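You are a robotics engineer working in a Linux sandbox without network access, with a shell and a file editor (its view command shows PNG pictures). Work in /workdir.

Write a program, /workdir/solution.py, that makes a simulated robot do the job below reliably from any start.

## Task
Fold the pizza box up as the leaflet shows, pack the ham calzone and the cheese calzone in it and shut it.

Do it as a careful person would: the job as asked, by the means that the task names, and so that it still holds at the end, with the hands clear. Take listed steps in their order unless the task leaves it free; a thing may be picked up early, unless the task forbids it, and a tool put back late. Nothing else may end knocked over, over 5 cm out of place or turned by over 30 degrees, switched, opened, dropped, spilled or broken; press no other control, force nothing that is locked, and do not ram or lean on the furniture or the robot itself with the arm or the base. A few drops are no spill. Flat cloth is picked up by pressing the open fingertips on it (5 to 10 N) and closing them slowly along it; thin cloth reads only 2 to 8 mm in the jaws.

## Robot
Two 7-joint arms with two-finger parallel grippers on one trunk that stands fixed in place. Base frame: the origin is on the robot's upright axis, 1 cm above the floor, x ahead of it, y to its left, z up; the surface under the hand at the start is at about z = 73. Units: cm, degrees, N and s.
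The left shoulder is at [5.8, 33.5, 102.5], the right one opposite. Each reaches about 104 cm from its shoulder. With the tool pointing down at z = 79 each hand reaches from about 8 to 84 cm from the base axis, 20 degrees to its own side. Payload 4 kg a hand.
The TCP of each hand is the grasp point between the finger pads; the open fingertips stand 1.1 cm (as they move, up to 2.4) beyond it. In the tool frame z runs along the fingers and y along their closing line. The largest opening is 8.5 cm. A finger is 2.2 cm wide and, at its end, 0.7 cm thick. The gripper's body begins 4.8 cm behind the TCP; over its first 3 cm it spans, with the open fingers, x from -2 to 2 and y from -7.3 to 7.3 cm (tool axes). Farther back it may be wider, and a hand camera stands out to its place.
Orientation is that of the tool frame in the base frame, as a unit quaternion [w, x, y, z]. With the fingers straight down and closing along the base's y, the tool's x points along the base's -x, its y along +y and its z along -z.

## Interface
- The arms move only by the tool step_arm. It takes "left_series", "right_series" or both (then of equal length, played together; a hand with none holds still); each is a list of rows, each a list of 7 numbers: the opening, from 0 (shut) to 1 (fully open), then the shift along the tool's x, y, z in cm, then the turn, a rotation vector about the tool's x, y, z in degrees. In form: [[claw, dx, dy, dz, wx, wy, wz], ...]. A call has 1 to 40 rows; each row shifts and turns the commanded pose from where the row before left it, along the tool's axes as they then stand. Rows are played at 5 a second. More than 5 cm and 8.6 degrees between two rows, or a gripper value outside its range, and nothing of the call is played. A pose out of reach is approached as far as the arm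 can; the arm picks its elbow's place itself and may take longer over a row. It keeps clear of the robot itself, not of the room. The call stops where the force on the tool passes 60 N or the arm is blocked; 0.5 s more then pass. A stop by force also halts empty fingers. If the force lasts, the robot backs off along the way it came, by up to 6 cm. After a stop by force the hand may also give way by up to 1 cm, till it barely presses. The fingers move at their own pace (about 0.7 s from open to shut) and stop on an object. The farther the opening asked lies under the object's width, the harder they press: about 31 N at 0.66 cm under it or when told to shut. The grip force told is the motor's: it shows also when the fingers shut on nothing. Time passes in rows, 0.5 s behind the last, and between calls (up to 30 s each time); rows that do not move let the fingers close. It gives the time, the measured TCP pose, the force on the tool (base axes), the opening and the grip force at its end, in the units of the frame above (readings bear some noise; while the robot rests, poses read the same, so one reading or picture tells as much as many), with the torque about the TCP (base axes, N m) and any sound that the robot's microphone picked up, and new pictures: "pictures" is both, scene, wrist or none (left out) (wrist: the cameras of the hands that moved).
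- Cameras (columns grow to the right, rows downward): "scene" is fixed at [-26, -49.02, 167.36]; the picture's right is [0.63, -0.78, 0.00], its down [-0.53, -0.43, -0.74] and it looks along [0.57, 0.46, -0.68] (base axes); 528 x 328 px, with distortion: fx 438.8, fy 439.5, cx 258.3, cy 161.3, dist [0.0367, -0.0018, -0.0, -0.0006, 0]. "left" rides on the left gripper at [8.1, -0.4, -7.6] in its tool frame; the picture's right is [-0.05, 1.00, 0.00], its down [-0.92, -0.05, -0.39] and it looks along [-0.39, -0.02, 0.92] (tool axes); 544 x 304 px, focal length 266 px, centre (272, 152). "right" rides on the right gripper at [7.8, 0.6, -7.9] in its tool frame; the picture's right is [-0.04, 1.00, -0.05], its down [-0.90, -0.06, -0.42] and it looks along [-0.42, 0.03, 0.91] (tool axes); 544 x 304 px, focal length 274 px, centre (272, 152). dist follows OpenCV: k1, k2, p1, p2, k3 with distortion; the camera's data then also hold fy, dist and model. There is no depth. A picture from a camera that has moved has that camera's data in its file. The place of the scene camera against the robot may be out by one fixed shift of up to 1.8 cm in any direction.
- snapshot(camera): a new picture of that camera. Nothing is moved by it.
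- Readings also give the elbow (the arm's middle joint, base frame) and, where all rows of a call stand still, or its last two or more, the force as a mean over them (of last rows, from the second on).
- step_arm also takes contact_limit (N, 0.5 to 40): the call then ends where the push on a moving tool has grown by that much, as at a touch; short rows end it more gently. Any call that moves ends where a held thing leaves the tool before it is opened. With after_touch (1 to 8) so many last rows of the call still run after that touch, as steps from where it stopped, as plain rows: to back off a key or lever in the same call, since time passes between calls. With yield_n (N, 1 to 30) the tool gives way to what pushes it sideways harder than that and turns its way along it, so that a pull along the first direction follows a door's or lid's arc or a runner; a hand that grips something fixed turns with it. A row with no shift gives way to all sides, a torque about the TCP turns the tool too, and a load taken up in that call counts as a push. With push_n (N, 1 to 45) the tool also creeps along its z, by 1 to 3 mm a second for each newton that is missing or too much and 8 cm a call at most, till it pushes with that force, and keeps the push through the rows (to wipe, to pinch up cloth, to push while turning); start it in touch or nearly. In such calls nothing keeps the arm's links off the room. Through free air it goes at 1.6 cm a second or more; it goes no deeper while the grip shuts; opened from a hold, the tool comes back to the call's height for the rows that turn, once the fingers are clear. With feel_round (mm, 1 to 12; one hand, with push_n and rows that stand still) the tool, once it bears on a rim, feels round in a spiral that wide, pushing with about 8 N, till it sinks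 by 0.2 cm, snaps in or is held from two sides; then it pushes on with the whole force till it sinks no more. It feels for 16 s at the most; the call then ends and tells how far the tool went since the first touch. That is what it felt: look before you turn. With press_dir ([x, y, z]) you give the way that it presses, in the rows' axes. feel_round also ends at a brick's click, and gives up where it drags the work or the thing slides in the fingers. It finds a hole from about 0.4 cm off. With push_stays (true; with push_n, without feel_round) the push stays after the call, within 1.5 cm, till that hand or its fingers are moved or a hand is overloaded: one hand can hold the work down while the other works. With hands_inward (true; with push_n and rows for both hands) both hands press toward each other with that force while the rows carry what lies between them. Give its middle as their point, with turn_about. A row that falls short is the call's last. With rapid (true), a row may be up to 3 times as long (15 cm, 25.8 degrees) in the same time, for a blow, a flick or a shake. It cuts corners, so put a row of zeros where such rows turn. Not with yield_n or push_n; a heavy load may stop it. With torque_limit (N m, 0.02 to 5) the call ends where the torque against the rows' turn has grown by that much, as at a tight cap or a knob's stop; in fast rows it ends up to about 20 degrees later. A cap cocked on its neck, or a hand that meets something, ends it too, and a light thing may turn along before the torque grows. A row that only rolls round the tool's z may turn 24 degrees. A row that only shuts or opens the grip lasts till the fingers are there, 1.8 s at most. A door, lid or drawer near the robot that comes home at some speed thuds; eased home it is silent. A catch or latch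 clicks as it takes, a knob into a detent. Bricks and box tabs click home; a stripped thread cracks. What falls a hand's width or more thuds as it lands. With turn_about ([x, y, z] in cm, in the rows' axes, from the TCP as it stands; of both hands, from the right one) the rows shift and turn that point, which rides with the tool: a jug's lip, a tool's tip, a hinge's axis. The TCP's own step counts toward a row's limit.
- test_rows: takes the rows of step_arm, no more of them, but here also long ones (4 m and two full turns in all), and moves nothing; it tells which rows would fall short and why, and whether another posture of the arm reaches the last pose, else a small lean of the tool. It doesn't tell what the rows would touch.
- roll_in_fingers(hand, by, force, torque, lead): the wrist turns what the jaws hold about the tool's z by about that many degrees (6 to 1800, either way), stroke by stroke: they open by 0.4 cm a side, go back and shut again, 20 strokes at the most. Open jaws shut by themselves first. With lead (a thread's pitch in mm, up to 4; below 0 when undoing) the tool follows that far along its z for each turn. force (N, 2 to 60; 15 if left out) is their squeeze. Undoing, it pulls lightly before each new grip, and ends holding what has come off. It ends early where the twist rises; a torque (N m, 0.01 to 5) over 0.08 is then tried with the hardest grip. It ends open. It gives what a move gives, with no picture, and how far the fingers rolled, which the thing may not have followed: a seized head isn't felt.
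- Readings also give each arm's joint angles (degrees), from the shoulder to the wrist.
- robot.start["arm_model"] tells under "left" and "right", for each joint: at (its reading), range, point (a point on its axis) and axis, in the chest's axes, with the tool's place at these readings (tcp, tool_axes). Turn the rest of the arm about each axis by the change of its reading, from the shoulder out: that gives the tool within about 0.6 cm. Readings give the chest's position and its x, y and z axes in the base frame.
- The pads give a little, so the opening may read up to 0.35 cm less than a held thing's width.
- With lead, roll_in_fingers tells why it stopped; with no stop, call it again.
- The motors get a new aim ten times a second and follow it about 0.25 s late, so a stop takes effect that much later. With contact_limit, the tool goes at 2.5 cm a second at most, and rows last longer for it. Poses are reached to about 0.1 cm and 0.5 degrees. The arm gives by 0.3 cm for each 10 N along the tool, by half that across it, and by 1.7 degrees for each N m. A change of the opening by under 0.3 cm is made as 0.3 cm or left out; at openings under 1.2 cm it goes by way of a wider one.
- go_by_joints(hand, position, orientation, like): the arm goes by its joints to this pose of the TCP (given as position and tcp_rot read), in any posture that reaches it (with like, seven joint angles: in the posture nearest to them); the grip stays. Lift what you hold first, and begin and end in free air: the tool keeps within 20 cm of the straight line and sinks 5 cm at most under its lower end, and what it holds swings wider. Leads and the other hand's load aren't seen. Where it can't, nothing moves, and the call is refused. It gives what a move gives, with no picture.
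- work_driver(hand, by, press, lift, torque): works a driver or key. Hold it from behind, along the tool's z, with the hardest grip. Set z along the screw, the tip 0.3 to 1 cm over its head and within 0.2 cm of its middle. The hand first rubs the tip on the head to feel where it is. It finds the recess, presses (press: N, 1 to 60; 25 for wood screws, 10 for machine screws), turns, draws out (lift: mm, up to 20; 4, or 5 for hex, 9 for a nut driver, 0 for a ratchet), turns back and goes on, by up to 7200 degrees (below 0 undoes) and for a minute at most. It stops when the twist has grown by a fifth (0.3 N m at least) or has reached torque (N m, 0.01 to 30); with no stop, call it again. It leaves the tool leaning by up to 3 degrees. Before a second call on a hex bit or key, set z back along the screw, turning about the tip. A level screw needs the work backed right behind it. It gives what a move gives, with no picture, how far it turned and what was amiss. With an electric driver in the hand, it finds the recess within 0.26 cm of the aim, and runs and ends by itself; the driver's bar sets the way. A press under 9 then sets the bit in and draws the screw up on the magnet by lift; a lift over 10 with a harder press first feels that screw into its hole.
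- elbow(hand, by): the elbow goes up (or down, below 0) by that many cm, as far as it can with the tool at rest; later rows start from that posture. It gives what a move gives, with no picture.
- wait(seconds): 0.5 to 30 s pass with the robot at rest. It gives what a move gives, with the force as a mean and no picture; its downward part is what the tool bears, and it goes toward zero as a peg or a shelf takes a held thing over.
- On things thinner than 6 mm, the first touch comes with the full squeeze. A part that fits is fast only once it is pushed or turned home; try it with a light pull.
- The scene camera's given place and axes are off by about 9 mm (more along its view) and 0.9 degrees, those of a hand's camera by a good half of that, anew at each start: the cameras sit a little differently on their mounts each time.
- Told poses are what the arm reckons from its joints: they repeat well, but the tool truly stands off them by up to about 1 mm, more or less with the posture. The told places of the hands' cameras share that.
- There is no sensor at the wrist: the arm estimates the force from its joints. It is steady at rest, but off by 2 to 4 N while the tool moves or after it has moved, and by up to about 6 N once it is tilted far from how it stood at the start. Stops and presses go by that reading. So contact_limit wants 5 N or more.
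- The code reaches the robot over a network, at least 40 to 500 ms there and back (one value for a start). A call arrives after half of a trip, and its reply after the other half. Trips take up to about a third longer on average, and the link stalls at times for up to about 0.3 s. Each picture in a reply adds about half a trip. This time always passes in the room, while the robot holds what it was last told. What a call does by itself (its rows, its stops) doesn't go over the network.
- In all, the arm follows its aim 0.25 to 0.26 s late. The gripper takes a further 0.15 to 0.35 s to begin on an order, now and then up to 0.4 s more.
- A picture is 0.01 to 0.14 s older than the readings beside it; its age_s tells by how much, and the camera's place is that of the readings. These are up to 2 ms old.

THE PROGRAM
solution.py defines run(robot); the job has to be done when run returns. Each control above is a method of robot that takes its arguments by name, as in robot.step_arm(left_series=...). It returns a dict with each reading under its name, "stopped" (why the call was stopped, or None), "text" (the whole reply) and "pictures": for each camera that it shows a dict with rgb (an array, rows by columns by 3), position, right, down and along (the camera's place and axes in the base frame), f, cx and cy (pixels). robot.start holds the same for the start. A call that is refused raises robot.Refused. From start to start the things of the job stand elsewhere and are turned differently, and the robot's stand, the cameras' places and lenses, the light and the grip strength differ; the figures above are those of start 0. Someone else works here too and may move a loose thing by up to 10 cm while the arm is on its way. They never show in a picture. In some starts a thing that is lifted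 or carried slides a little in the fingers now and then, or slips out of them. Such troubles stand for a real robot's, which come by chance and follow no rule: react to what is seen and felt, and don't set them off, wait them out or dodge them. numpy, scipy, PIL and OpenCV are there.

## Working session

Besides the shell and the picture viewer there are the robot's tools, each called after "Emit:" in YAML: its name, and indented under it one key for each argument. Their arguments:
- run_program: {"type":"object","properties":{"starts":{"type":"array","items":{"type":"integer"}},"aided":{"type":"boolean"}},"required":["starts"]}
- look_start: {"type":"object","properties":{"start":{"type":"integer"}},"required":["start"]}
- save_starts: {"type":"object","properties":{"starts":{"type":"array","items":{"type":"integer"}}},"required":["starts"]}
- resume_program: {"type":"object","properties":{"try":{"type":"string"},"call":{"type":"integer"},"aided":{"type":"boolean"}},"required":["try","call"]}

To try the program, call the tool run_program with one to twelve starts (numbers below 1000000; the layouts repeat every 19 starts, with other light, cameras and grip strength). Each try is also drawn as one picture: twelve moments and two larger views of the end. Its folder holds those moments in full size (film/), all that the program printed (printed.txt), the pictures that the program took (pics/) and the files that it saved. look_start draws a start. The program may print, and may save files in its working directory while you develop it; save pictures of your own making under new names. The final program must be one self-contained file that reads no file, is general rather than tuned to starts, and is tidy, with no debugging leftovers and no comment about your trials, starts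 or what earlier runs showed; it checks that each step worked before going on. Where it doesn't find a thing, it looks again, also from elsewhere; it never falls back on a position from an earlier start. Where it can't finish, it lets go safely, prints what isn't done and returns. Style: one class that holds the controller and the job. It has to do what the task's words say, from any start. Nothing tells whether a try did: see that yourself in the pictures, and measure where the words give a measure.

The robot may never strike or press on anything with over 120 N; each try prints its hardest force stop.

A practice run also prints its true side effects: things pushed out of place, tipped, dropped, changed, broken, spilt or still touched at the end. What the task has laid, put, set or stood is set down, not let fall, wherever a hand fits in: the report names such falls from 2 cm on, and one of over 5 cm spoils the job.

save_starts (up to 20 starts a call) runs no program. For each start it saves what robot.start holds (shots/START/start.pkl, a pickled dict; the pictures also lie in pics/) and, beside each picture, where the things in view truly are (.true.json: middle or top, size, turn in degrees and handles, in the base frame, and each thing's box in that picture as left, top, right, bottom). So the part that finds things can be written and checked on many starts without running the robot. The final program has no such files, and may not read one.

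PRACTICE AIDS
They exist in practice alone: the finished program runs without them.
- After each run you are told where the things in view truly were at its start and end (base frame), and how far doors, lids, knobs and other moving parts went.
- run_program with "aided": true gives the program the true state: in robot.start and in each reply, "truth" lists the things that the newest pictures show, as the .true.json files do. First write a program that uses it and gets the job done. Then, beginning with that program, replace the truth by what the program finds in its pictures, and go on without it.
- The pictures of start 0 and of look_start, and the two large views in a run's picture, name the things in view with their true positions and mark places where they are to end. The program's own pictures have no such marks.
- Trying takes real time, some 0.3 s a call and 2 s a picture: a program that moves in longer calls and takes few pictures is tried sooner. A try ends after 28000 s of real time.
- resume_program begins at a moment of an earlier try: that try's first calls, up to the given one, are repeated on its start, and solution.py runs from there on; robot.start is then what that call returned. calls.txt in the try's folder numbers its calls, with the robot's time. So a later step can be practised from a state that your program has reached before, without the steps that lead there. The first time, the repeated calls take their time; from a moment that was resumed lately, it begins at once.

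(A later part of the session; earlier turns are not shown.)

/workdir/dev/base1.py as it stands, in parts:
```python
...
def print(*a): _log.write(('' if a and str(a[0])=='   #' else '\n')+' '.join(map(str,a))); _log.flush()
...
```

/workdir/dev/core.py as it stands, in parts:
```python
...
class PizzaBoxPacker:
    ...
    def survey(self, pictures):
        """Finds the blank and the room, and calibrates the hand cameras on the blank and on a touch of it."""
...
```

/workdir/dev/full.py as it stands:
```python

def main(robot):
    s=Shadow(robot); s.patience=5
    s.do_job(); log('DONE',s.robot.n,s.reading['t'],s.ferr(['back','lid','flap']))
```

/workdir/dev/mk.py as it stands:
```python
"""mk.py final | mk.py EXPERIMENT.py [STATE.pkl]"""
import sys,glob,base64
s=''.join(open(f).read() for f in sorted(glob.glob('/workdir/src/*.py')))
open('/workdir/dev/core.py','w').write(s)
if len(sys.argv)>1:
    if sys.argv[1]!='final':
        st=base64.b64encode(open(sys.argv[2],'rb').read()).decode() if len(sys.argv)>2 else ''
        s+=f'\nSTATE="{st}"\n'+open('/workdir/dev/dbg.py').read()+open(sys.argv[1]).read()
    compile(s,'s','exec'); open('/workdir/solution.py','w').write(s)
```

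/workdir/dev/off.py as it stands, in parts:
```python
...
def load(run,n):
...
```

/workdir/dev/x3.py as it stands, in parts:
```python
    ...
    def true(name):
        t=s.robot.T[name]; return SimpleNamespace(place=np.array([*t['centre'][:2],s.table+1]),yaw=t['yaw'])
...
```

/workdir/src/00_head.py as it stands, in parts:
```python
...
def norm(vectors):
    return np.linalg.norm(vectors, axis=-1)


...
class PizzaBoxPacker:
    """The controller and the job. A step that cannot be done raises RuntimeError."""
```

```bash
cd /workdir; cat > dev/first.py <<'E'
"""first.py: the first search for the blank on all saved starts"""
from off import *
from multiprocessing import Pool
class Halt(Exception): pass
def one(d):
    st=pickle.load(open(d+'/start.pkl','rb')); s=PizzaBoxPacker(SimpleNamespace(start=st)); S=[]; fb=s.find_box
    def spy(*a,**k): S.append(round(fb(*a,**k),2)); return S[-1]
    def look(*a): raise Halt()
    s.find_box=spy; s.look=look; t=time.time()
    try: s.survey(st['pictures'])
    except Halt: pass
    except RuntimeError as e: S.append(str(e))
    T=[x for f in glob.glob(d+'/pics/*.true.json') for x in (lambda j:j if isinstance(j,list) else j.get('things',[]))(json.load(open(f))) if x['name']=='pizza box'][0]
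    return d.split('/')[-1],[x if isinstance(x,str) else float(x) for x in S],round(float(norm(s.box[:2]-T['centre'][:2])),1),round(float((s.box[2]-T['yaw']+180)%360-180),1),round(float(s.table-T['centre'][2]),1),round(time.time()-t)
if __name__=='__main__':
    R=Pool(2).map(one,glob.glob('/workdir/shots/*'))
    print(len(R),max(r[5] for r in R)); print(sorted(R,key=lambda r:-r[2])[:5]); print(sorted(R,key=lambda r:r[1][0])[:5])
E
dev/py first.py 2>&1 | tail
```

```text
55 4
[('7', [0.97], 1.1, -0.4, -0.0, 3), ('13', [0.95], 0.9, -0.6, 0.5, 3), ('4003', [0.98], 0.9, -0.7, 1.0, 3), ('18', [0.97], 0.9, 0.0, 0.7, 3), ('1', [0.96], 0.9, -0.3, 0.5, 3)]
[('52', [0.94], 0.4, -0.1, -1.0, 3), ('13', [0.95], 0.9, -0.6, 0.5, 3), ('6006', [0.96], 0.2, -0.0, -0.1, 4), ('23', [0.96], 0.2, -0.2, -0.4, 3), ('3002', [0.96], 0.4, -0.2, -0.5, 4)]
```

```bash
cd /workdir && ls src && wc src/* && python3 dev/mk.py dev/full.py && wc solution.py && ls runs | tail -3
```

```text
00_head.py
10_init.py
20_motion.py
30_box.py
40_fold.py
50_see.py
60_room.py
70_job.py
  126   853  5880 src/00_head.py
   19   135  1220 src/10_init.py
  344  2339 19943 src/20_motion.py
  149  1068  8866 src/30_box.py
  264  2143 16230 src/40_fold.py
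  244  1819 14951 src/50_see.py
  115   962  7903 src/60_room.py
  325  1987 17962 src/70_job.py
 1586 11306 92955 total
  1705  11908 101081 solution.py
086_start95
086_start96
086_start98
```

Emit:
run_program:
  starts: [112,124,115,117,118,128,129,114,121,122,116,131]
  aided: true

```text
start 112: the program ran to its end; ended at 1152 s after 431 calls; force stops 0; side effects: none; picture: runs/087_start112/film.png
truly, at the start (base frame, cm): pizza box middle [60.1, 19.5, 74.5], turned -79.0 degrees; ham calzone middle [63.5, -3.5, 76.6], turned 115.0 degrees; pizza box inside top [60.3, 19.6, 74.7], turned -79.0 degrees; cheese calzone middle [74.2, -4.0, 76.6], turned -37.0 degrees; pizza box left front ear middle [48.5, 27.3, 74.5], turned to -0.0 degrees (shut 90.0, open 0.0); pizza box front wall middle [50.5, 17.7, 74.5], turned to -0.0 degrees (shut 90.0, open 0.0); pizza box wall top middle [48.0, 17.2, 74.5], turned to -0.0 degrees (shut 90.0, open 0.0); pizza box inner wall middle [45.6, 16.8, 74.5], turned to -0.0 degrees (shut 90.0, open 0.0); pizza box left side middle [58.3, 29.2, 74.5], turned to 0.0 degrees (shut 90.0, open 0.0); baking board middle [68.7, -4.8, 74.9], turned -86.0 degrees; pizza box right front ear middle [52.1, 8.0, 74.5], turned to -0.0 degrees (shut 90.0, open 0.0); pizza box right side middle [62.0, 9.9, 74.5], turned to 0.0 degrees (shut 90.0, open 0.0); pizza box left back ear middle [67.9, 31.0, 74.5], turned to 0.0 degrees (shut 90.0, open 0.0); pizza box back wall middle [69.8, 21.4, 74.5], turned to -0.0 degrees (shut 90.0, open 0.0); pizza box right back ear middle [71.6, 11.7, 74.5], turned to 0.0 degrees (shut 90.0, open 0.0); pizza box left lid wing middle [77.6, 31.8, 74.5], turned to 0.0 degrees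 (shut 90.0, open 0.0)
truly, at the end (base frame, cm): pizza box inside top [62.5, 21.9, 74.7], turned 150.0 degrees; baking board middle [68.7, -4.8, 74.9], turned -86.0 degrees; pizza box back wall middle [58.7, 15.3, 76.7], turned to 87.0 degrees (shut 90.0, open 0.0); pizza box wall top middle [66.3, 28.4, 78.9], turned to 89.1 degrees (shut 90.0, open 0.0); pizza box lid middle [62.2, 21.4, 78.9], turned to 92.3 degrees (shut 90.0, open 0.0); pizza box lid flap middle [65.9, 27.7, 77.3], turned to 87.0 degrees (shut 90.0, open 0.0); pizza box right lid wing middle [56.1, 25.3, 77.3], turned to 90.0 degrees (shut 90.0, open 0.0); pizza box inner wall middle [66.1, 28.1, 76.7], turned to 90.0 degrees (shut 90.0, open 0.0); pizza box right side middle [56.0, 25.9, 76.7], turned to 89.8 degrees (shut 90.0, open 0.0); pizza box front wall middle [66.4, 28.7, 76.7], turned to 89.3 degrees (shut 90.0, open 0.0); pizza box left lid wing middle [68.6, 18.0, 77.3], turned to 88.6 degrees (shut 90.0, open 0.0); pizza box left side middle [69.2, 18.2, 76.7], turned to 90.2 degrees (shut 90.0, open 0.0)
truly, parts that move: pizza box left front ear turns from 90 (shut) to 0 (open) degrees: -0 at the start, -78.9 to 148 on the way, 89.5 at the end; pizza box front wall turns from 90 (shut) to 0 (open) degrees: -0 at the start, -0 to 90.6 on the way, 89.3 at the end; pizza box wall top turns from 90 (shut) to 0 (open) degrees: -0 at the start, -1.4 to 97.7 on the way, 89.1 at the end; pizza box inner wall turns from 90 (shut) to 0 (open) degrees: -0 at the start, -1 to 105.6 on the way, 90 at the end; pizza box left side turns from 90 (shut) to 0 (open) degrees: 0 at the start, 0 to 161 on the way, 90.2 at the end; pizza box right front ear turns from 90 (shut) to 0 (open)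 degrees: -0 at the start, -73 to 155.9 on the way, 84.5 at the end; pizza box right side turns from 90 (shut) to 0 (open) degrees: 0 at the start, 0 to 159.1 on the way, 89.8 at the end; pizza box left back ear turns from 90 (shut) to 0 (open) degrees: 0 at the start, -78.9 to 153.5 on the way, 89.3 at the end

start 124: the program ran to its end; ended at 1424 s after 463 calls; force stops 0; side effects: none; picture: runs/087_start124/film.png
truly, at the start (base frame, cm): pizza box middle [50.1, 11.2, 73.7], turned -59.0 degrees; ham calzone middle [65.9, -8.0, 75.9], turned -34.0 degrees; pizza box inside top [50.3, 11.3, 73.8], turned -59.0 degrees; cheese calzone middle [74.9, -9.8, 75.9], turned 115.0 degrees; pizza box left back ear middle [53.4, 24.7, 73.7], turned to 0.0 degrees (shut 90.0, open 0.0); pizza box left side middle [45.0, 19.6, 73.7], turned to 0.0 degrees (shut 90.0, open 0.0); pizza box left lid wing middle [62.2, 28.8, 73.7], turned to 0.0 degrees (shut 90.0, open 0.0); pizza box right front ear middle [46.6, -2.4, 73.7], turned to -0.0 degrees (shut 90.0, open 0.0); pizza box back wall middle [58.5, 16.3, 73.7], turned to -0.0 degrees (shut 90.0, open 0.0); pizza box left front ear middle [36.5, 14.4, 73.7], turned to -0.0 degrees (shut 90.0, open 0.0); baking board middle [70.3, -9.8, 74.1], turned -98.0 degrees; pizza box lid middle [66.5, 21.1, 73.7], turned to 0.0 degrees (shut 90.0, open 0.0); pizza box right side middle [55.2, 2.8, 73.7], turned to 0.0 degrees (shut 90.0, open 0.0); pizza box front wall middle [41.7, 6.1, 73.7], turned to -0.0 degrees (shut 90.0, open 0.0); pizza box wall top middle [39.6, 4.8, 73.7], turned to -0.0 degrees (shut 90.0, open 0.0); pizza box inner wall middle [37.5, 3.6, 73.7], turned to -0.0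 degrees (shut 90.0, open 0.0)
truly, at the end (base frame, cm): pizza box middle [51.4, 7.1, 73.7], turned -33.0 degrees; ham calzone middle [49.0, 9.2, 75.1], turned -123.0 degrees; pizza box inside top [51.4, 7.2, 73.8], turned -33.0 degrees; cheese calzone middle [54.1, 6.3, 75.1], turned -123.0 degrees; pizza box lid flap middle [58.0, 17.2, 92.0], turned to 58.2 degrees (shut 90.0, open 0.0); pizza box left lid wing middle [51.0, 19.8, 84.4], turned to 89.2 degrees (shut 90.0, open 0.0); pizza box lid middle [57.9, 17.1, 83.8], turned to 32.2 degrees (shut 90.0, open 0.0); pizza box right lid wing middle [63.0, 11.9, 84.4], turned to 92.7 degrees (shut 90.0, open 0.0); pizza box left back ear middle [51.1, 16.2, 75.8], turned to 86.5 degrees (shut 90.0, open 0.0); pizza box back wall middle [56.4, 14.7, 75.3], turned to 46.6 degrees (shut 90.0, open 0.0); pizza box right back ear middle [59.8, 10.4, 75.8], turned to 86.8 degrees (shut 90.0, open 0.0); pizza box left side middle [45.0, 11.3, 75.8], turned to 90.1 degrees (shut 90.0, open 0.0); pizza box wall top middle [47.3, 0.9, 78.0], turned to 93.5 degrees (shut 90.0, open 0.0); pizza box front wall middle [47.1, 0.6, 75.8], turned to 89.3 degrees (shut 90.0, open 0.0); pizza box right side middle [57.8, 2.9, 75.8], turned to 89.6 degrees (shut 90.0, open 0.0); pizza box inner wall middle [47.5, 1.2, 75.8], turned to 85.6 degrees (shut 90.0, open 0.0)
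truly, parts that move: pizza box left back ear turns from 90 (shut) to 0 (open) degrees: 0 at the start, -78.9 to 155 on the way, 86.5 at the end; pizza box left side turns from 90 (shut) to 0 (open) degrees: 0 at the start, 0 to 161.3 on the way, 90.1 at the end; pizza box left lid wing turns from 90 (shut) to 0 (open) degrees: 0 at the start, 0 to 170.4 on the way, 89.2 at the end; pizza box right front ear turns from 90 (shut) to 0 (open) degrees: -0 at the start, -77.1 to 157.9 on the way, 89.5 at the end; pizza box back wall turns from 90 (shut) to 0 (open) degrees: -0 at the start, -0.3 to 90.6 on the way, 46.6 at the end; pizza box left front ear turns from 90 (shut) to 0 (open) degrees: -0 at the start, -78.9 to 157.6 on the way, 89.5 at the end; pizza box lid turns from 90 (shut) to 0 (open) degrees: 0 at the start, -6.5 to 63.2 on the way, 32.2 at the end; pizza box right side turns from 90 (shut) to 0 (open) degrees: 0 at the start, 0 to 160.4 on the way, 89.6 at the end

start 115: the program ran to its end; ended at 1161 s after 443 calls; force stops 0; side effects: none; picture: runs/087_start115/film.png
truly, at the start (base frame, cm): pizza box middle [63.3, 31.0, 73.4], turned -72.0 degrees; ham calzone middle [56.0, 1.9, 75.5], turned -35.0 degrees; pizza box inside top [63.4, 31.1, 73.5], turned -72.0 degrees; cheese calzone middle [64.3, 7.3, 75.5], turned 64.0 degrees; pizza box left front ear middle [50.7, 37.3, 73.4], turned to -0.0 degrees (shut 90.0, open 0.0); pizza box left side middle [60.3, 40.4, 73.4], turned to 0.0 degrees (shut 90.0, open 0.0); pizza box left back ear middle [69.6, 43.3, 73.4], turned to 0.0 degrees (shut 90.0, open 0.0); pizza box front wall middle [53.9, 28.0, 73.4], turned to -0.0 degrees (shut 90.0, open 0.0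); pizza box wall top middle [51.5, 27.3, 73.4], turned to 0.0 degrees (shut 90.0, open 0.0); pizza box inner wall middle [49.2, 26.6, 73.4], turned to 0.0 degrees (shut 90.0, open 0.0); baking board middle [61.3, 4.3, 73.8], turned -79.0 degrees; pizza box back wall middle [72.6, 34.0, 73.4], turned to -0.0 degrees (shut 90.0, open 0.0); pizza box left lid wing middle [79.1, 45.3, 73.4], turned to 0.0 degrees (shut 90.0, open 0.0); pizza box right front ear middle [56.7, 18.6, 73.4], turned to -0.0 degrees (shut 90.0, open 0.0); pizza box right side middle [66.2, 21.6, 73.4], turned to 0.0 degrees (shut 90.0, open 0.0); pizza box lid middle [81.5, 36.8, 73.4], turned to 0.0 degrees (shut 90.0, open 0.0)
truly, at the end (base frame, cm): pizza box inside top [62.0, 29.4, 73.5], turned 132.0 degrees; pizza box lid middle [61.6, 29.1, 77.8], turned to 92.3 degrees (shut 90.0, open 0.0); pizza box wall top middle [67.6, 34.5, 77.7], turned to 93.8 degrees (shut 90.0, open 0.0); pizza box right lid wing middle [57.0, 34.6, 76.2], turned to 90.1 degrees (shut 90.0, open 0.0); pizza box lid flap middle [67.0, 33.9, 76.2], turned to 86.9 degrees (shut 90.0, open 0.0); pizza box right side middle [57.0, 35.2, 75.6], turned to 89.8 degrees (shut 90.0, open 0.0); pizza box inner wall middle [67.3, 34.2, 75.5], turned to 85.2 degrees (shut 90.0, open 0.0); pizza box front wall middle [67.8, 34.7, 75.6], turned to 89.3 degrees (shut 90.0, open 0.0); pizza box left lid wing middle [66.7, 23.9, 76.2], turned to 88.3 degrees (shut 90.0, open 0.0); pizza box back wall middle [56.4, 24.3, 75.6], turned to 87.0 degrees (shut 90.0, open 0.0); pizza box left side middle [67.3, 23.9, 75.6], turned to 89.7 degrees (shut 90.0, open 0.0); baking board middle [61.3, 4.3, 73.8], turned -79.0 degrees
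truly, parts that move: pizza box left front ear turns from 90 (shut) to 0 (open) degrees: -0 at the start, -78.2 to 152 on the way, 89.5 at the end; pizza box left side turns from 90 (shut) to 0 (open) degrees: 0 at the start, 0 to 160.7 on the way, 89.7 at the end; pizza box left back ear turns from 90 (shut) to 0 (open) degrees: 0 at the start, -78.1 to 158.3 on the way, 89.3 at the end; pizza box front wall turns from 90 (shut) to 0 (open) degrees: -0 at the start, -0 to 90.7 on the way, 89.3 at the end; pizza box wall top turns from 90 (shut) to 0 (open) degrees: 0 at the start, -0.1 to 98 on the way, 93.8 at the end; pizza box inner wall turns from 90 (shut) to 0 (open) degrees: 0 at the start, -0.7 to 110.8 on the way, 85.2 at the end; pizza box back wall turns from 90 (shut) to 0 (open) degrees: -0 at the start, -0.3 to 90.6 on the way, 87 at the end; pizza box left lid wing turns from 90 (shut) to 0 (open) degrees: 0 at the start, 0 to 160.8 on the way, 88.3 at the end

start 117: the program ran to its end; ended at 1354 s after 429 calls; force stops 0; side effects: none; picture: runs/087_start117/film.png
truly, at the start (base frame, cm): pizza box middle [55.8, 29.1, 73.8], turned -25.0 degrees; ham calzone middle [76.3, 6.2, 75.9], turned -60.0 degrees; pizza box inside top [55.8, 29.2, 74.0], turned -25.0 degrees; cheese calzone middle [83.7, 8.6, 75.9], turned -70.0 degrees; pizza box left back ear middle [50.9, 42.0, 73.8], turned to 0.0 degrees (shut 90.0, open 0.0); pizza box left side middle [46.8, 33.2, 73.8], turned to 0.0 degrees (shut 90.0, open 0.0); pizza box back wall middle [59.9, 38.0, 73.8], turned to -0.0 degrees (shut 90.0, open 0.0); pizza box left lid wing middle [55.8, 50.4, 73.8], turned to 0.0 degrees (shut 90.0, open 0.0); pizza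 box lid middle [63.7, 46.5, 73.8], turned to 0.0 degrees (shut 90.0, open 0.0); pizza box left front ear middle [42.7, 24.0, 73.8], turned to -0.0 degrees (shut 90.0, open 0.0); pizza box front wall middle [51.7, 20.1, 73.8], turned to -0.0 degrees (shut 90.0, open 0.0); pizza box right back ear middle [68.7, 33.9, 73.8], turned to 0.0 degrees (shut 90.0, open 0.0); pizza box wall top middle [50.6, 17.9, 73.8], turned to 0.0 degrees (shut 90.0, open 0.0); pizza box right side middle [64.7, 25.0, 73.8], turned to 0.0 degrees (shut 90.0, open 0.0); pizza box lid flap middle [67.4, 54.5, 73.8], turned to 0.0 degrees (shut 90.0, open 0.0); pizza box right lid wing middle [71.9, 43.0, 73.8], turned to 0.0 degrees (shut 90.0, open 0.0)
truly, at the end (base frame, cm): pizza box inside top [56.8, 9.2, 74.0], turned 83.0 degrees; pizza box lid middle [56.3, 9.3, 78.3], turned to 92.2 degrees (shut 90.0, open 0.0); pizza box left lid wing middle [55.7, 2.1, 76.6], turned to 91.5 degrees (shut 90.0, open 0.0); pizza box left side middle [56.0, 1.6, 76.0], turned to 90.2 degrees (shut 90.0, open 0.0); pizza box wall top middle [64.3, 8.3, 78.1], turned to 90.7 degrees (shut 90.0, open 0.0); pizza box back wall middle [49.3, 10.1, 76.0], turned to 87.0 degrees (shut 90.0, open 0.0); pizza box lid flap middle [63.5, 8.4, 76.7], turned to 87.1 degrees (shut 90.0, open 0.0); pizza box inner wall middle [63.9, 8.3, 76.0], turned to 88.4 degrees (shut 90.0, open 0.0); pizza box front wall middle [64.6, 8.2, 76.0], turned to 89.3 degrees (shut 90.0, open 0.0); pizza box right lid wing middle [57.5, 16.4, 76.6], turned to 89.8 degrees (shut 90.0, open 0.0); pizza box right side middle [57.9, 16.8, 76.0], turned to 89.9 degrees (shut 90.0, open 0.0); baking board middle [81.5, 7.6, 74.2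], turned -70.0 degrees
truly, parts that move: pizza box left back ear turns from 90 (shut) to 0 (open) degrees: 0 at the start, -68.3 to 156.7 on the way, 89.3 at the end; pizza box left side turns from 90 (shut) to 0 (open) degrees: 0 at the start, 0 to 158 on the way, 90.2 at the end; pizza box back wall turns from 90 (shut) to 0 (open) degrees: -0 at the start, -0.1 to 90.6 on the way, 87 at the end; pizza box left lid wing turns from 90 (shut) to 0 (open) degrees: 0 at the start, 0 to 165.3 on the way, 91.5 at the end; pizza box lid turns from 90 (shut) to 0 (open) degrees: 0 at the start, -12.9 to 92.2 on the way, 92.2 at the end; pizza box left front ear turns from 90 (shut) to 0 (open) degrees: -0 at the start, -68.4 to 151.8 on the way, 89.5 at the end; pizza box front wall turns from 90 (shut) to 0 (open) degrees: -0 at the start, -0 to 90.7 on the way, 89.3 at the end; pizza box right back ear turns from 90 (shut) to 0 (open) degrees: 0 at the start, -72.9 to 155.5 on the way, 89.3 at the end

start 118: the program ran to its end; ended at 1184 s after 424 calls; force stops 0; side effects: none; picture: runs/087_start118/film.png
truly, at the start (base frame, cm): pizza box middle [68.7, 12.4, 74.7], turned 25.0 degrees; ham calzone middle [62.6, -11.3, 76.9], turned 115.0 degrees; pizza box inside top [68.6, 12.6, 74.9], turned 25.0 degrees; cheese calzone middle [71.0, -16.0, 76.9], turned 75.0 degrees; pizza box left lid wing middle [52.6, 26.3, 74.7], turned to 0.0 degrees (shut 90.0, open 0.0); pizza box left back ear middle [55.7, 17.2, 74.7], turned to 0.0 degrees (shut 90.0, open 0.0); pizza box lid middle [60.7, 29.8, 74.7], turned to -0.0 degrees (shut 90.0, open 0.0); baking board middle [67.6, -14.3, 75.1], turned 79.0 degrees; pizza box left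 side middle [59.8, 8.3, 74.7], turned to 0.0 degrees (shut 90.0, open 0.0); pizza box back wall middle [64.6, 21.3, 74.7], turned to -0.0 degrees (shut 90.0, open 0.0); pizza box lid flap middle [57.0, 37.8, 74.7], turned to 0.0 degrees (shut 90.0, open 0.0); pizza box left front ear middle [64.0, -0.8, 74.7], turned to -0.0 degrees (shut 90.0, open 0.0)
truly, at the end (base frame, cm): pizza box inside top [67.2, 9.5, 74.9], turned 25.0 degrees; pizza box lid middle [67.0, 10.0, 79.1], turned to 92.5 degrees (shut 90.0, open 0.0); pizza box wall top middle [70.5, 2.7, 79.1], turned to 89.9 degrees (shut 90.0, open 0.0); pizza box left lid wing middle [60.6, 6.7, 77.5], turned to 88.9 degrees (shut 90.0, open 0.0); pizza box left side middle [60.4, 6.1, 76.9], turned to 89.9 degrees (shut 90.0, open 0.0); pizza box inner wall middle [70.3, 3.1, 76.9], turned to 89.2 degrees (shut 90.0, open 0.0); pizza box front wall middle [70.6, 2.4, 76.9], turned to 89.3 degrees (shut 90.0, open 0.0); pizza box right lid wing middle [73.7, 12.8, 77.5], turned to 89.6 degrees (shut 90.0, open 0.0); pizza box back wall middle [64.0, 16.4, 76.9], turned to 87.0 degrees (shut 90.0, open 0.0); pizza box right side middle [74.3, 12.7, 76.9], turned to 89.2 degrees (shut 90.0, open 0.0); baking board middle [67.6, -14.3, 75.1], turned 79.0 degrees
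truly, parts that move: pizza box left lid wing turns from 90 (shut) to 0 (open) degrees: 0 at the start, 0 to 161 on the way, 88.9 at the end; pizza box left back ear turns from 90 (shut) to 0 (open) degrees: 0 at the start, -78.5 to 152.5 on the way, 89.3 at the end; pizza box lid turns from 90 (shut) to 0 (open) degrees: -0 at the start, -10.7 to 92.5 on the way, 92.5 at the end; pizza box left side turns from 90 (shut) to 0 (open) degrees: 0 at the start, 0 to 160.8 on the way, 89.9 at the end; pizza box back wall turns from 90 (shut) to 0 (open) degrees: -0 at the start, -0.1 to 90.6 on the way, 87 at the end; pizza box lid flap turns from 90 (shut) to 0 (open) degrees: 0 at the start, 0 to 101.9 on the way, 86.8 at the end; pizza box left front ear turns from 90 (shut) to 0 (open) degrees: -0 at the start, -78.6 to 152.9 on the way, 89.5 at the end; pizza box front wall turns from 90 (shut) to 0 (open) degrees: -0 at the start, -0 to 90.6 on the way, 89.3 at the end

start 128: the program ran to its end; ended at 1422 s after 506 calls; force stops 0; side effects: none; picture: runs/087_start128/film.png
truly, at the start (base frame, cm): pizza box middle [52.1, 37.0, 74.9], turned -87.0 degrees; ham calzone middle [56.0, 7.6, 77.0], turned 169.0 degrees; pizza box inside top [52.3, 37.0, 75.0], turned -87.0 degrees; cheese calzone middle [59.8, 17.0, 77.0], turned 32.0 degrees; pizza box left side middle [51.7, 46.8, 74.9], turned to 0.0 degrees (shut 90.0, open 0.0); pizza box left back ear middle [61.4, 47.2, 74.9], turned to 0.0 degrees (shut 90.0, open 0.0); pizza box left front ear middle [41.6, 46.4, 74.9], turned to -0.0 degrees (shut 90.0, open 0.0); pizza box back wall middle [61.9, 37.5, 74.9], turned to -0.0 degrees (shut 90.0, open 0.0); pizza box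 front wall middle [42.3, 36.6, 74.9], turned to -0.0 degrees (shut 90.0, open 0.0); pizza box wall top middle [39.8, 36.5, 74.9], turned to -0.0 degrees (shut 90.0, open 0.0); pizza box inner wall middle [37.3, 36.4, 74.9], turned to -0.0 degrees (shut 90.0, open 0.0); pizza box left lid wing middle [71.1, 46.7, 74.9], turned to 0.0 degrees (shut 90.0, open 0.0); pizza box right side middle [52.5, 27.2, 74.9], turned to 0.0 degrees (shut 90.0, open 0.0); pizza box lid middle [71.2, 37.9, 74.9], turned to -0.0 degrees (shut 90.0, open 0.0); pizza box right back ear middle [62.3, 27.7, 74.9], turned to 0.0 degrees (shut 90.0, open 0.0); pizza box right front ear middle [42.5, 26.8, 74.9], turned to -0.0 degrees (shut 90.0, open 0.0)
truly, at the end (base frame, cm): pizza box inside top [57.7, 37.6, 75.0], turned 133.0 degrees; pizza box wall top middle [63.2, 42.7, 79.2], turned to 86.8 degrees (shut 90.0, open 0.0); pizza box lid middle [57.3, 37.2, 79.2], turned to 92.5 degrees (shut 90.0, open 0.0); pizza box right lid wing middle [52.6, 42.6, 77.6], turned to 92.2 degrees (shut 90.0, open 0.0); pizza box right side middle [52.6, 43.3, 77.0], turned to 89.9 degrees (shut 90.0, open 0.0); pizza box lid flap middle [62.6, 42.2, 77.6], turned to 86.8 degrees (shut 90.0, open 0.0); pizza box inner wall middle [62.9, 42.5, 77.1], turned to 92.3 degrees (shut 90.0, open 0.0); pizza box front wall middle [63.4, 43.0, 77.0], turned to 89.3 degrees (shut 90.0, open 0.0); pizza box back wall middle [52.1, 32.4, 77.0], turned to 87.0 degrees (shut 90.0, open 0.0); pizza box left lid wing middle [62.4, 32.2, 77.6], turned to 90.5 degrees (shut 90.0, open 0.0); pizza box left side middle [63.0, 32.1, 77.0], turned to 89.9 degrees (shut 90.0, open 0.0); baking board middle [57.8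, 11.9, 75.3], turned 130.0 degrees
truly, parts that move: pizza box left side turns from 90 (shut) to 0 (open) degrees: 0 at the start, 0 to 161 on the way, 89.9 at the end; pizza box left back ear turns from 90 (shut) to 0 (open) degrees: 0 at the start, -78.9 to 154.4 on the way, 89.3 at the end; pizza box left front ear turns from 90 (shut) to 0 (open) degrees: -0 at the start, -78.9 to 162.1 on the way, 89.5 at the end; pizza box back wall turns from 90 (shut) to 0 (open) degrees: -0 at the start, -0.3 to 90.6 on the way, 87 at the end; pizza box front wall turns from 90 (shut) to 0 (open) degrees: -0 at the start, -0 to 90.7 on the way, 89.3 at the end; pizza box wall top turns from 90 (shut) to 0 (open) degrees: -0 at the start, -0 to 98 on the way, 86.8 at the end; pizza box inner wall turns from 90 (shut) to 0 (open) degrees: -0 at the start, -0.8 to 104.4 on the way, 92.3 at the end; pizza box left lid wing turns from 90 (shut) to 0 (open) degrees: 0 at the start, 0 to 170.3 on the way, 90.5 at the end

start 129: the program ran to its end; ended at 1279 s after 450 calls; force stops 0; side effects: none; picture: runs/087_start129/film.png
truly, at the start (base frame, cm): pizza box middle [61.4, 24.6, 73.4], turned -48.0 degrees; ham calzone middle [75.0, 2.6, 75.5], turned 154.0 degrees; pizza box inside top [61.5, 24.7, 73.5], turned -48.0 degrees; cheese calzone middle [82.5, 7.9, 75.5], turned -48.0 degrees; pizza box left side middle [54.9, 32.0, 73.4], turned to 0.0 degrees (shut 90.0, open 0.0); pizza box left back ear middle [62.2, 38.4, 73.4], turned to 0.0 degrees (shut 90.0, open 0.0); pizza box left front ear middle [47.4, 25.3, 73.4], turned to -0.0 degrees (shut 90.0, open 0.0); pizza box back wall middle [68.7, 31.2, 73.4], turned to -0.0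 degrees (shut 90.0, open 0.0); pizza box left lid wing middle [70.0, 44.1, 73.4], turned to 0.0 degrees (shut 90.0, open 0.0); pizza box front wall middle [54.0, 18.1, 73.4], turned to -0.0 degrees (shut 90.0, open 0.0); pizza box wall top middle [52.2, 16.5, 73.4], turned to -0.0 degrees (shut 90.0, open 0.0); pizza box inner wall middle [50.3, 14.8, 73.4], turned to -0.0 degrees (shut 90.0, open 0.0); pizza box right front ear middle [60.4, 10.6, 73.4], turned to -0.0 degrees (shut 90.0, open 0.0); pizza box lid middle [75.7, 37.3, 73.4], turned to 0.0 degrees (shut 90.0, open 0.0); pizza box right side middle [67.9, 17.3, 73.4], turned to 0.0 degrees (shut 90.0, open 0.0); pizza box right back ear middle [75.2, 23.8, 73.4], turned to 0.0 degrees (shut 90.0, open 0.0)
truly, at the end (base frame, cm): pizza box inside top [64.8, 23.7, 73.5], turned 100.0 degrees; pizza box lid middle [64.3, 23.6, 77.7], turned to 92.9 degrees (shut 90.0, open 0.0); pizza box wall top middle [72.2, 25.0, 77.7], turned to 91.6 degrees (shut 90.0, open 0.0); pizza box lid flap middle [71.4, 24.9, 76.0], turned to 86.5 degrees (shut 90.0, open 0.0); pizza box left lid wing middle [65.8, 16.6, 76.1], turned to 92.9 degrees (shut 90.0, open 0.0); pizza box inner wall middle [71.8, 25.0, 75.5], turned to 87.4 degrees (shut 90.0, open 0.0); pizza box left side middle [66.3, 16.2, 75.6], turned to 89.4 degrees (shut 90.0, open 0.0); pizza box front wall middle [72.5, 25.1, 75.6], turned to 89.3 degrees (shut 90.0, open 0.0); pizza box right lid wing middle [63.3, 30.7, 76.1], turned to 89.2 degrees (shut 90.0, open 0.0); pizza box back wall middle [57.3, 22.3, 75.6], turned to 87.0 degrees (shut 90.0, open 0.0); pizza box right side middle [63.6, 31.2, 75.6], turned to 89.8 degrees (shut 90.0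, open 0.0); baking board middle [79.5, 4.7, 73.7], turned 96.0 degrees
truly, parts that move: pizza box left side turns from 90 (shut) to 0 (open) degrees: 0 at the start, 0 to 161.1 on the way, 89.4 at the end; pizza box left back ear turns from 90 (shut) to 0 (open) degrees: 0 at the start, -78.9 to 153 on the way, 89.3 at the end; pizza box left front ear turns from 90 (shut) to 0 (open) degrees: -0 at the start, -78.9 to 158.6 on the way, 89.5 at the end; pizza box back wall turns from 90 (shut) to 0 (open) degrees: -0 at the start, -0.4 to 90.6 on the way, 87 at the end; pizza box left lid wing turns from 90 (shut) to 0 (open) degrees: 0 at the start, 0 to 168.5 on the way, 92.9 at the end; pizza box front wall turns from 90 (shut) to 0 (open) degrees: -0 at the start, -0 to 90.6 on the way, 89.3 at the end; pizza box wall top turns from 90 (shut) to 0 (open) degrees: -0 at the start, -0.2 to 97.7 on the way, 91.6 at the end; pizza box inner wall turns from 90 (shut) to 0 (open) degrees: -0 at the start, -0.5 to 110.3 on the way, 87.4 at the end

start 114: the program ran to its end; ended at 1200 s after 385 calls; force stops 0; side effects: cheese calzone was let fall 2 cm into its place; picture: runs/087_start114/film.png
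truly, at the start (base frame, cm): pizza box middle [42.9, 13.3, 73.2], turned -129.0 degrees; ham calzone middle [43.5, -13.1, 75.2], turned 135.0 degrees; pizza box inside top [43.0, 13.2, 73.3], turned -129.0 degrees; cheese calzone middle [32.9, -13.6, 75.2], turned 67.0 degrees; pizza box left side middle [49.1, 20.9, 73.2], turned to 0.0 degrees (shut 90.0, open 0.0); pizza box left back ear middle [56.6, 14.7, 73.2], turned to 0.0 degrees (shut 90.0, open 0.0); pizza box left front ear middle [41.3, 27.3, 73.2], turned to -0.0 degrees (shut 90.0, open 0.0); pizza box back wall middle [50.5, 7.1, 73.2], turned to -0.0 degrees (shut 90.0, open 0.0); pizza box front wall middle [35.2, 19.5, 73.2], turned to -0.0 degrees (shut 90.0, open 0.0); baking board middle [38.5, -12.9, 73.5], turned -96.0 degrees; pizza box left lid wing middle [63.5, 7.9, 73.2], turned to 0.0 degrees (shut 90.0, open 0.0); casserole middle [74.5, -41.7, 98.5], turned -94.0 degrees; pizza box wall top middle [33.3, 21.1, 73.2], turned to 0.0 degrees (shut 90.0, open 0.0); pizza box lid middle [57.7, 1.2, 73.2], turned to 0.0 degrees (shut 90.0, open 0.0); pizza box inner wall middle [31.4, 22.7, 73.2], turned to 0.0 degrees (shut 90.0, open 0.0); pizza box right side middle [36.7, 5.7, 73.2], turned to 0.0 degrees (shut 90.0, open 0.0)
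truly, at the end (base frame, cm): pizza box middle [32.9, 9.2, 73.2], turned -99.0 degrees; ham calzone middle [43.5, -13.1, 75.2], turned 135.0 degrees; pizza box inside top [33.0, 9.2, 73.3], turned -99.0 degrees; cheese calzone middle [34.2, -11.9, 75.2], turned 74.0 degrees; pizza box lid flap middle [48.9, 6.7, 90.4], turned to 56.3 degrees (shut 90.0, open 0.0); pizza box right lid wing middle [44.2, 0.1, 83.5], turned to 89.4 degrees (shut 90.0, open 0.0); pizza box lid middle [46.7, 7.0, 82.5], turned to 21.0 degrees (shut 90.0, open 0.0); pizza box left lid wing middle [46.5, 14.3, 83.5], turned to 93.6 degrees (shut 90.0, open 0.0); pizza box right back ear middle [39.4, 2.9, 75.3], turned to 87.0 degrees (shut 90.0, open 0.0); pizza box back wall middle [42.0, 7.8, 74.6], turned to 42.8 degrees (shut 90.0, open 0.0); pizza box left back ear middle [41.1, 13.2, 75.3], turned to 85.2 degrees (shut 90.0, open 0.0); box leaflet middle [83.1, 4.0, 86.3], turned -99.0 degrees; pizza box right side middle [31.7, 1.6, 75.3], turned to 90.0 degrees (shut 90.0, open 0.0); baking board middle [38.5, -12.9, 73.5], turned -96.0 degrees; pizza box left side middle [34.1, 16.8, 75.3], turned to 89.2 degrees (shut 90.0, open 0.0); pizza box wall top middle [25.6, 10.3, 77.5], turned to 90.7 degrees (shut 90.0, open 0.0)
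truly, parts that move: pizza box left side turns from 90 (shut) to 0 (open) degrees: 0 at the start, 0 to 144.8 on the way, 89.2 at the end; pizza box left back ear turns from 90 (shut) to 0 (open) degrees: 0 at the start, -26.2 to 151 on the way, 85.2 at the end; pizza box left front ear turns from 90 (shut) to 0 (open) degrees: -0 at the start, -26.3 to 148.3 on the way, 89.5 at the end; pizza box back wall turns from 90 (shut) to 0 (open) degrees: -0 at the start, -0.1 to 90.6 on the way, 42.8 at the end; pizza box front wall turns from 90 (shut) to 0 (open) degrees: -0 at the start, -0 to 90.6 on the way, 89.3 at the end; pizza box left lid wing turns from 90 (shut) to 0 (open) degrees: 0 at the start, 0 to 168.7 on the way, 93.6 at the end; pizza box wall top turns from 90 (shut) to 0 (open) degrees: 0 at the start, 0 to 97.6 on the way, 90.7 at the end; pizza box lid turns from 90 (shut) to 0 (open) degrees: 0 at the start, -6 to 47.5 on the way, 21 at the end

start 121: the program ran to its end; ended at 424 s after 163 calls; force stops 0; side effects: pizza box is still touched; picture: runs/087_start121/film.png
truly, at the start (base frame, cm): pizza box middle [39.6, 21.5, 73.2], turned 8.0 degrees; ham calzone middle [32.0, -9.4, 75.3], turned 131.0 degrees; pizza box inside top [39.5, 21.7, 73.4], turned 8.0 degrees; cheese calzone middle [38.2, -5.9, 75.3], turned -63.0 degrees; pizza box right back ear middle [47.9, 32.5, 73.2], turned to 0.0 degrees (shut 90.0, open 0.0); pizza box right side middle [49.3, 22.8, 73.2], turned to 0.0 degrees (shut 90.0, open 0.0); pizza box right lid wing middle [45.7, 41.9, 73.2], turned to 0.0 degrees (shut 90.0, open 0.0); pizza box back wall middle [38.2, 31.2, 73.2], turned to -0.0 degrees (shut 90.0, open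 0.0); pizza box lid middle [36.9, 40.4, 73.2], turned to 0.0 degrees (shut 90.0, open 0.0); baking board middle [35.6, -6.9, 73.5], turned -93.0 degrees; box leaflet middle [74.4, 22.2, 86.3], turned -96.0 degrees; pizza box right front ear middle [50.6, 12.9, 73.2], turned to -0.0 degrees (shut 90.0, open 0.0); pizza box inner wall middle [41.6, 6.9, 73.2], turned to 0.0 degrees (shut 90.0, open 0.0); pizza box left back ear middle [28.5, 29.8, 73.2], turned to 0.0 degrees (shut 90.0, open 0.0); pizza box wall top middle [41.3, 9.3, 73.2], turned to 0.0 degrees (shut 90.0, open 0.0); pizza box lid flap middle [35.7, 49.2, 73.2], turned to 0.0 degrees (shut 90.0, open 0.0)
truly, at the end (base frame, cm): pizza box middle [44.8, 19.2, 73.2], turned 38.0 degrees; ham calzone middle [32.0, -9.4, 75.3], turned 131.0 degrees; pizza box inside top [44.7, 19.4, 73.4], turned 38.0 degrees; cheese calzone middle [38.2, -5.9, 75.3], turned -63.0 degrees; pizza box right back ear middle [44.4, 28.5, 75.4], turned to 84.3 degrees (shut 90.0, open 0.0); pizza box back wall middle [38.8, 27.0, 73.2], turned to 0.0 degrees (shut 90.0, open 0.0); pizza box left back ear middle [35.7, 21.8, 75.7], turned to 83.2 degrees (shut 90.0, open 0.0); pizza box right side middle [50.9, 24.0, 75.4], turned to 88.1 degrees (shut 90.0, open 0.0); pizza box left side middle [38.5, 14.3, 75.4], turned to 80.6 degrees (shut 90.0, open 0.0); pizza box right front ear middle [53.5, 16.3, 75.5], turned to 83.0 degrees (shut 90.0, open 0.0); pizza box left front ear middle [45.2, 10.0, 75.8], turned to 84.2 degrees (shut 90.0, open 0.0); pizza box front wall middle [50.8, 11.5, 73.2], turned to 0.0 degrees (shut 90.0, open 0.0); pizza box wall top middle [52.4, 9.5, 73.2], turned to -0.0 degrees (shut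 90.0, open 0.0); pizza box lid middle [33.1, 34.4, 73.2], turned to -0.0 degrees (shut 90.0, open 0.0); pizza box inner wall middle [53.9, 7.6, 73.2], turned to -0.0 degrees (shut 90.0, open 0.0); pizza box right lid wing middle [39.9, 40.0, 73.2], turned to 0.0 degrees (shut 90.0, open 0.0)
truly, parts that move: pizza box right back ear turns from 90 (shut) to 0 (open) degrees: 0 at the start, -77.7 to 156.1 on the way, 84.3 at the end; pizza box right side turns from 90 (shut) to 0 (open) degrees: 0 at the start, 0 to 160.6 on the way, 88.1 at the end; pizza box right lid wing turns from 90 (shut) to 0 (open) degrees: 0 at the start, 0 to 0 on the way, 0 at the end; pizza box back wall turns from 90 (shut) to 0 (open) degrees: -0 at the start, -0.1 to -0 on the way, 0 at the end; pizza box lid turns from 90 (shut) to 0 (open) degrees: 0 at the start, 0 to 0.1 on the way, -0 at the end; pizza box right front ear turns from 90 (shut) to 0 (open) degrees: -0 at the start, -77.8 to 153.5 on the way, 83 at the end; pizza box inner wall turns from 90 (shut) to 0 (open) degrees: 0 at the start, 0 to 0 on the way, -0 at the end; pizza box left back ear turns from 90 (shut) to 0 (open) degrees: 0 at the start, -78 to 154 on the way, 83.2 at the end

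start 122: the program ran to its end; ended at 1209 s after 417 calls; force stops 0; side effects: none; picture: runs/087_start122/film.png
truly, at the start (base frame, cm): pizza box middle [40.5, 12.3, 74.8], turned -89.0 degrees; ham calzone middle [53.9, -9.2, 77.0], turned 110.0 degrees; pizza box inside top [40.7, 12.3, 75.0], turned -89.0 degrees; cheese calzone middle [43.9, -10.2, 77.0], turned -165.0 degrees; pizza box left back ear middle [50.2, 22.2, 74.8], turned to 0.0 degrees (shut 90.0, open 0.0); pizza box back wall middle [50.4, 12.4, 74.8], turned to -0.0 degrees (shut 90.0, open 0.0); pizza box left lid wing middle [59.8, 21.4, 74.8], turned to 0.0 degrees (shut 90.0, open 0.0); pizza box lid middle [59.7, 12.6, 74.8], turned to -0.0 degrees (shut 90.0, open 0.0); baking board middle [49.1, -10.7, 75.2], turned -89.0 degrees; pizza box left side middle [40.4, 22.1, 74.8], turned to 0.0 degrees (shut 90.0, open 0.0); pizza box right back ear middle [50.4, 2.7, 74.8], turned to 0.0 degrees (shut 90.0, open 0.0); pizza box right lid wing middle [60.1, 3.7, 74.8], turned to 0.0 degrees (shut 90.0, open 0.0); pizza box lid flap middle [68.5, 12.7, 74.8], turned to 0.0 degrees (shut 90.0, open 0.0); pizza box right side middle [40.7, 2.5, 74.8], turned to 0.0 degrees (shut 90.0, open 0.0); pizza box left front ear middle [30.4, 22.0, 74.8], turned to -0.0 degrees (shut 90.0, open 0.0); pizza box front wall middle [30.7, 12.2, 74.8], turned to -0.0 degrees (shut 90.0, open 0.0)
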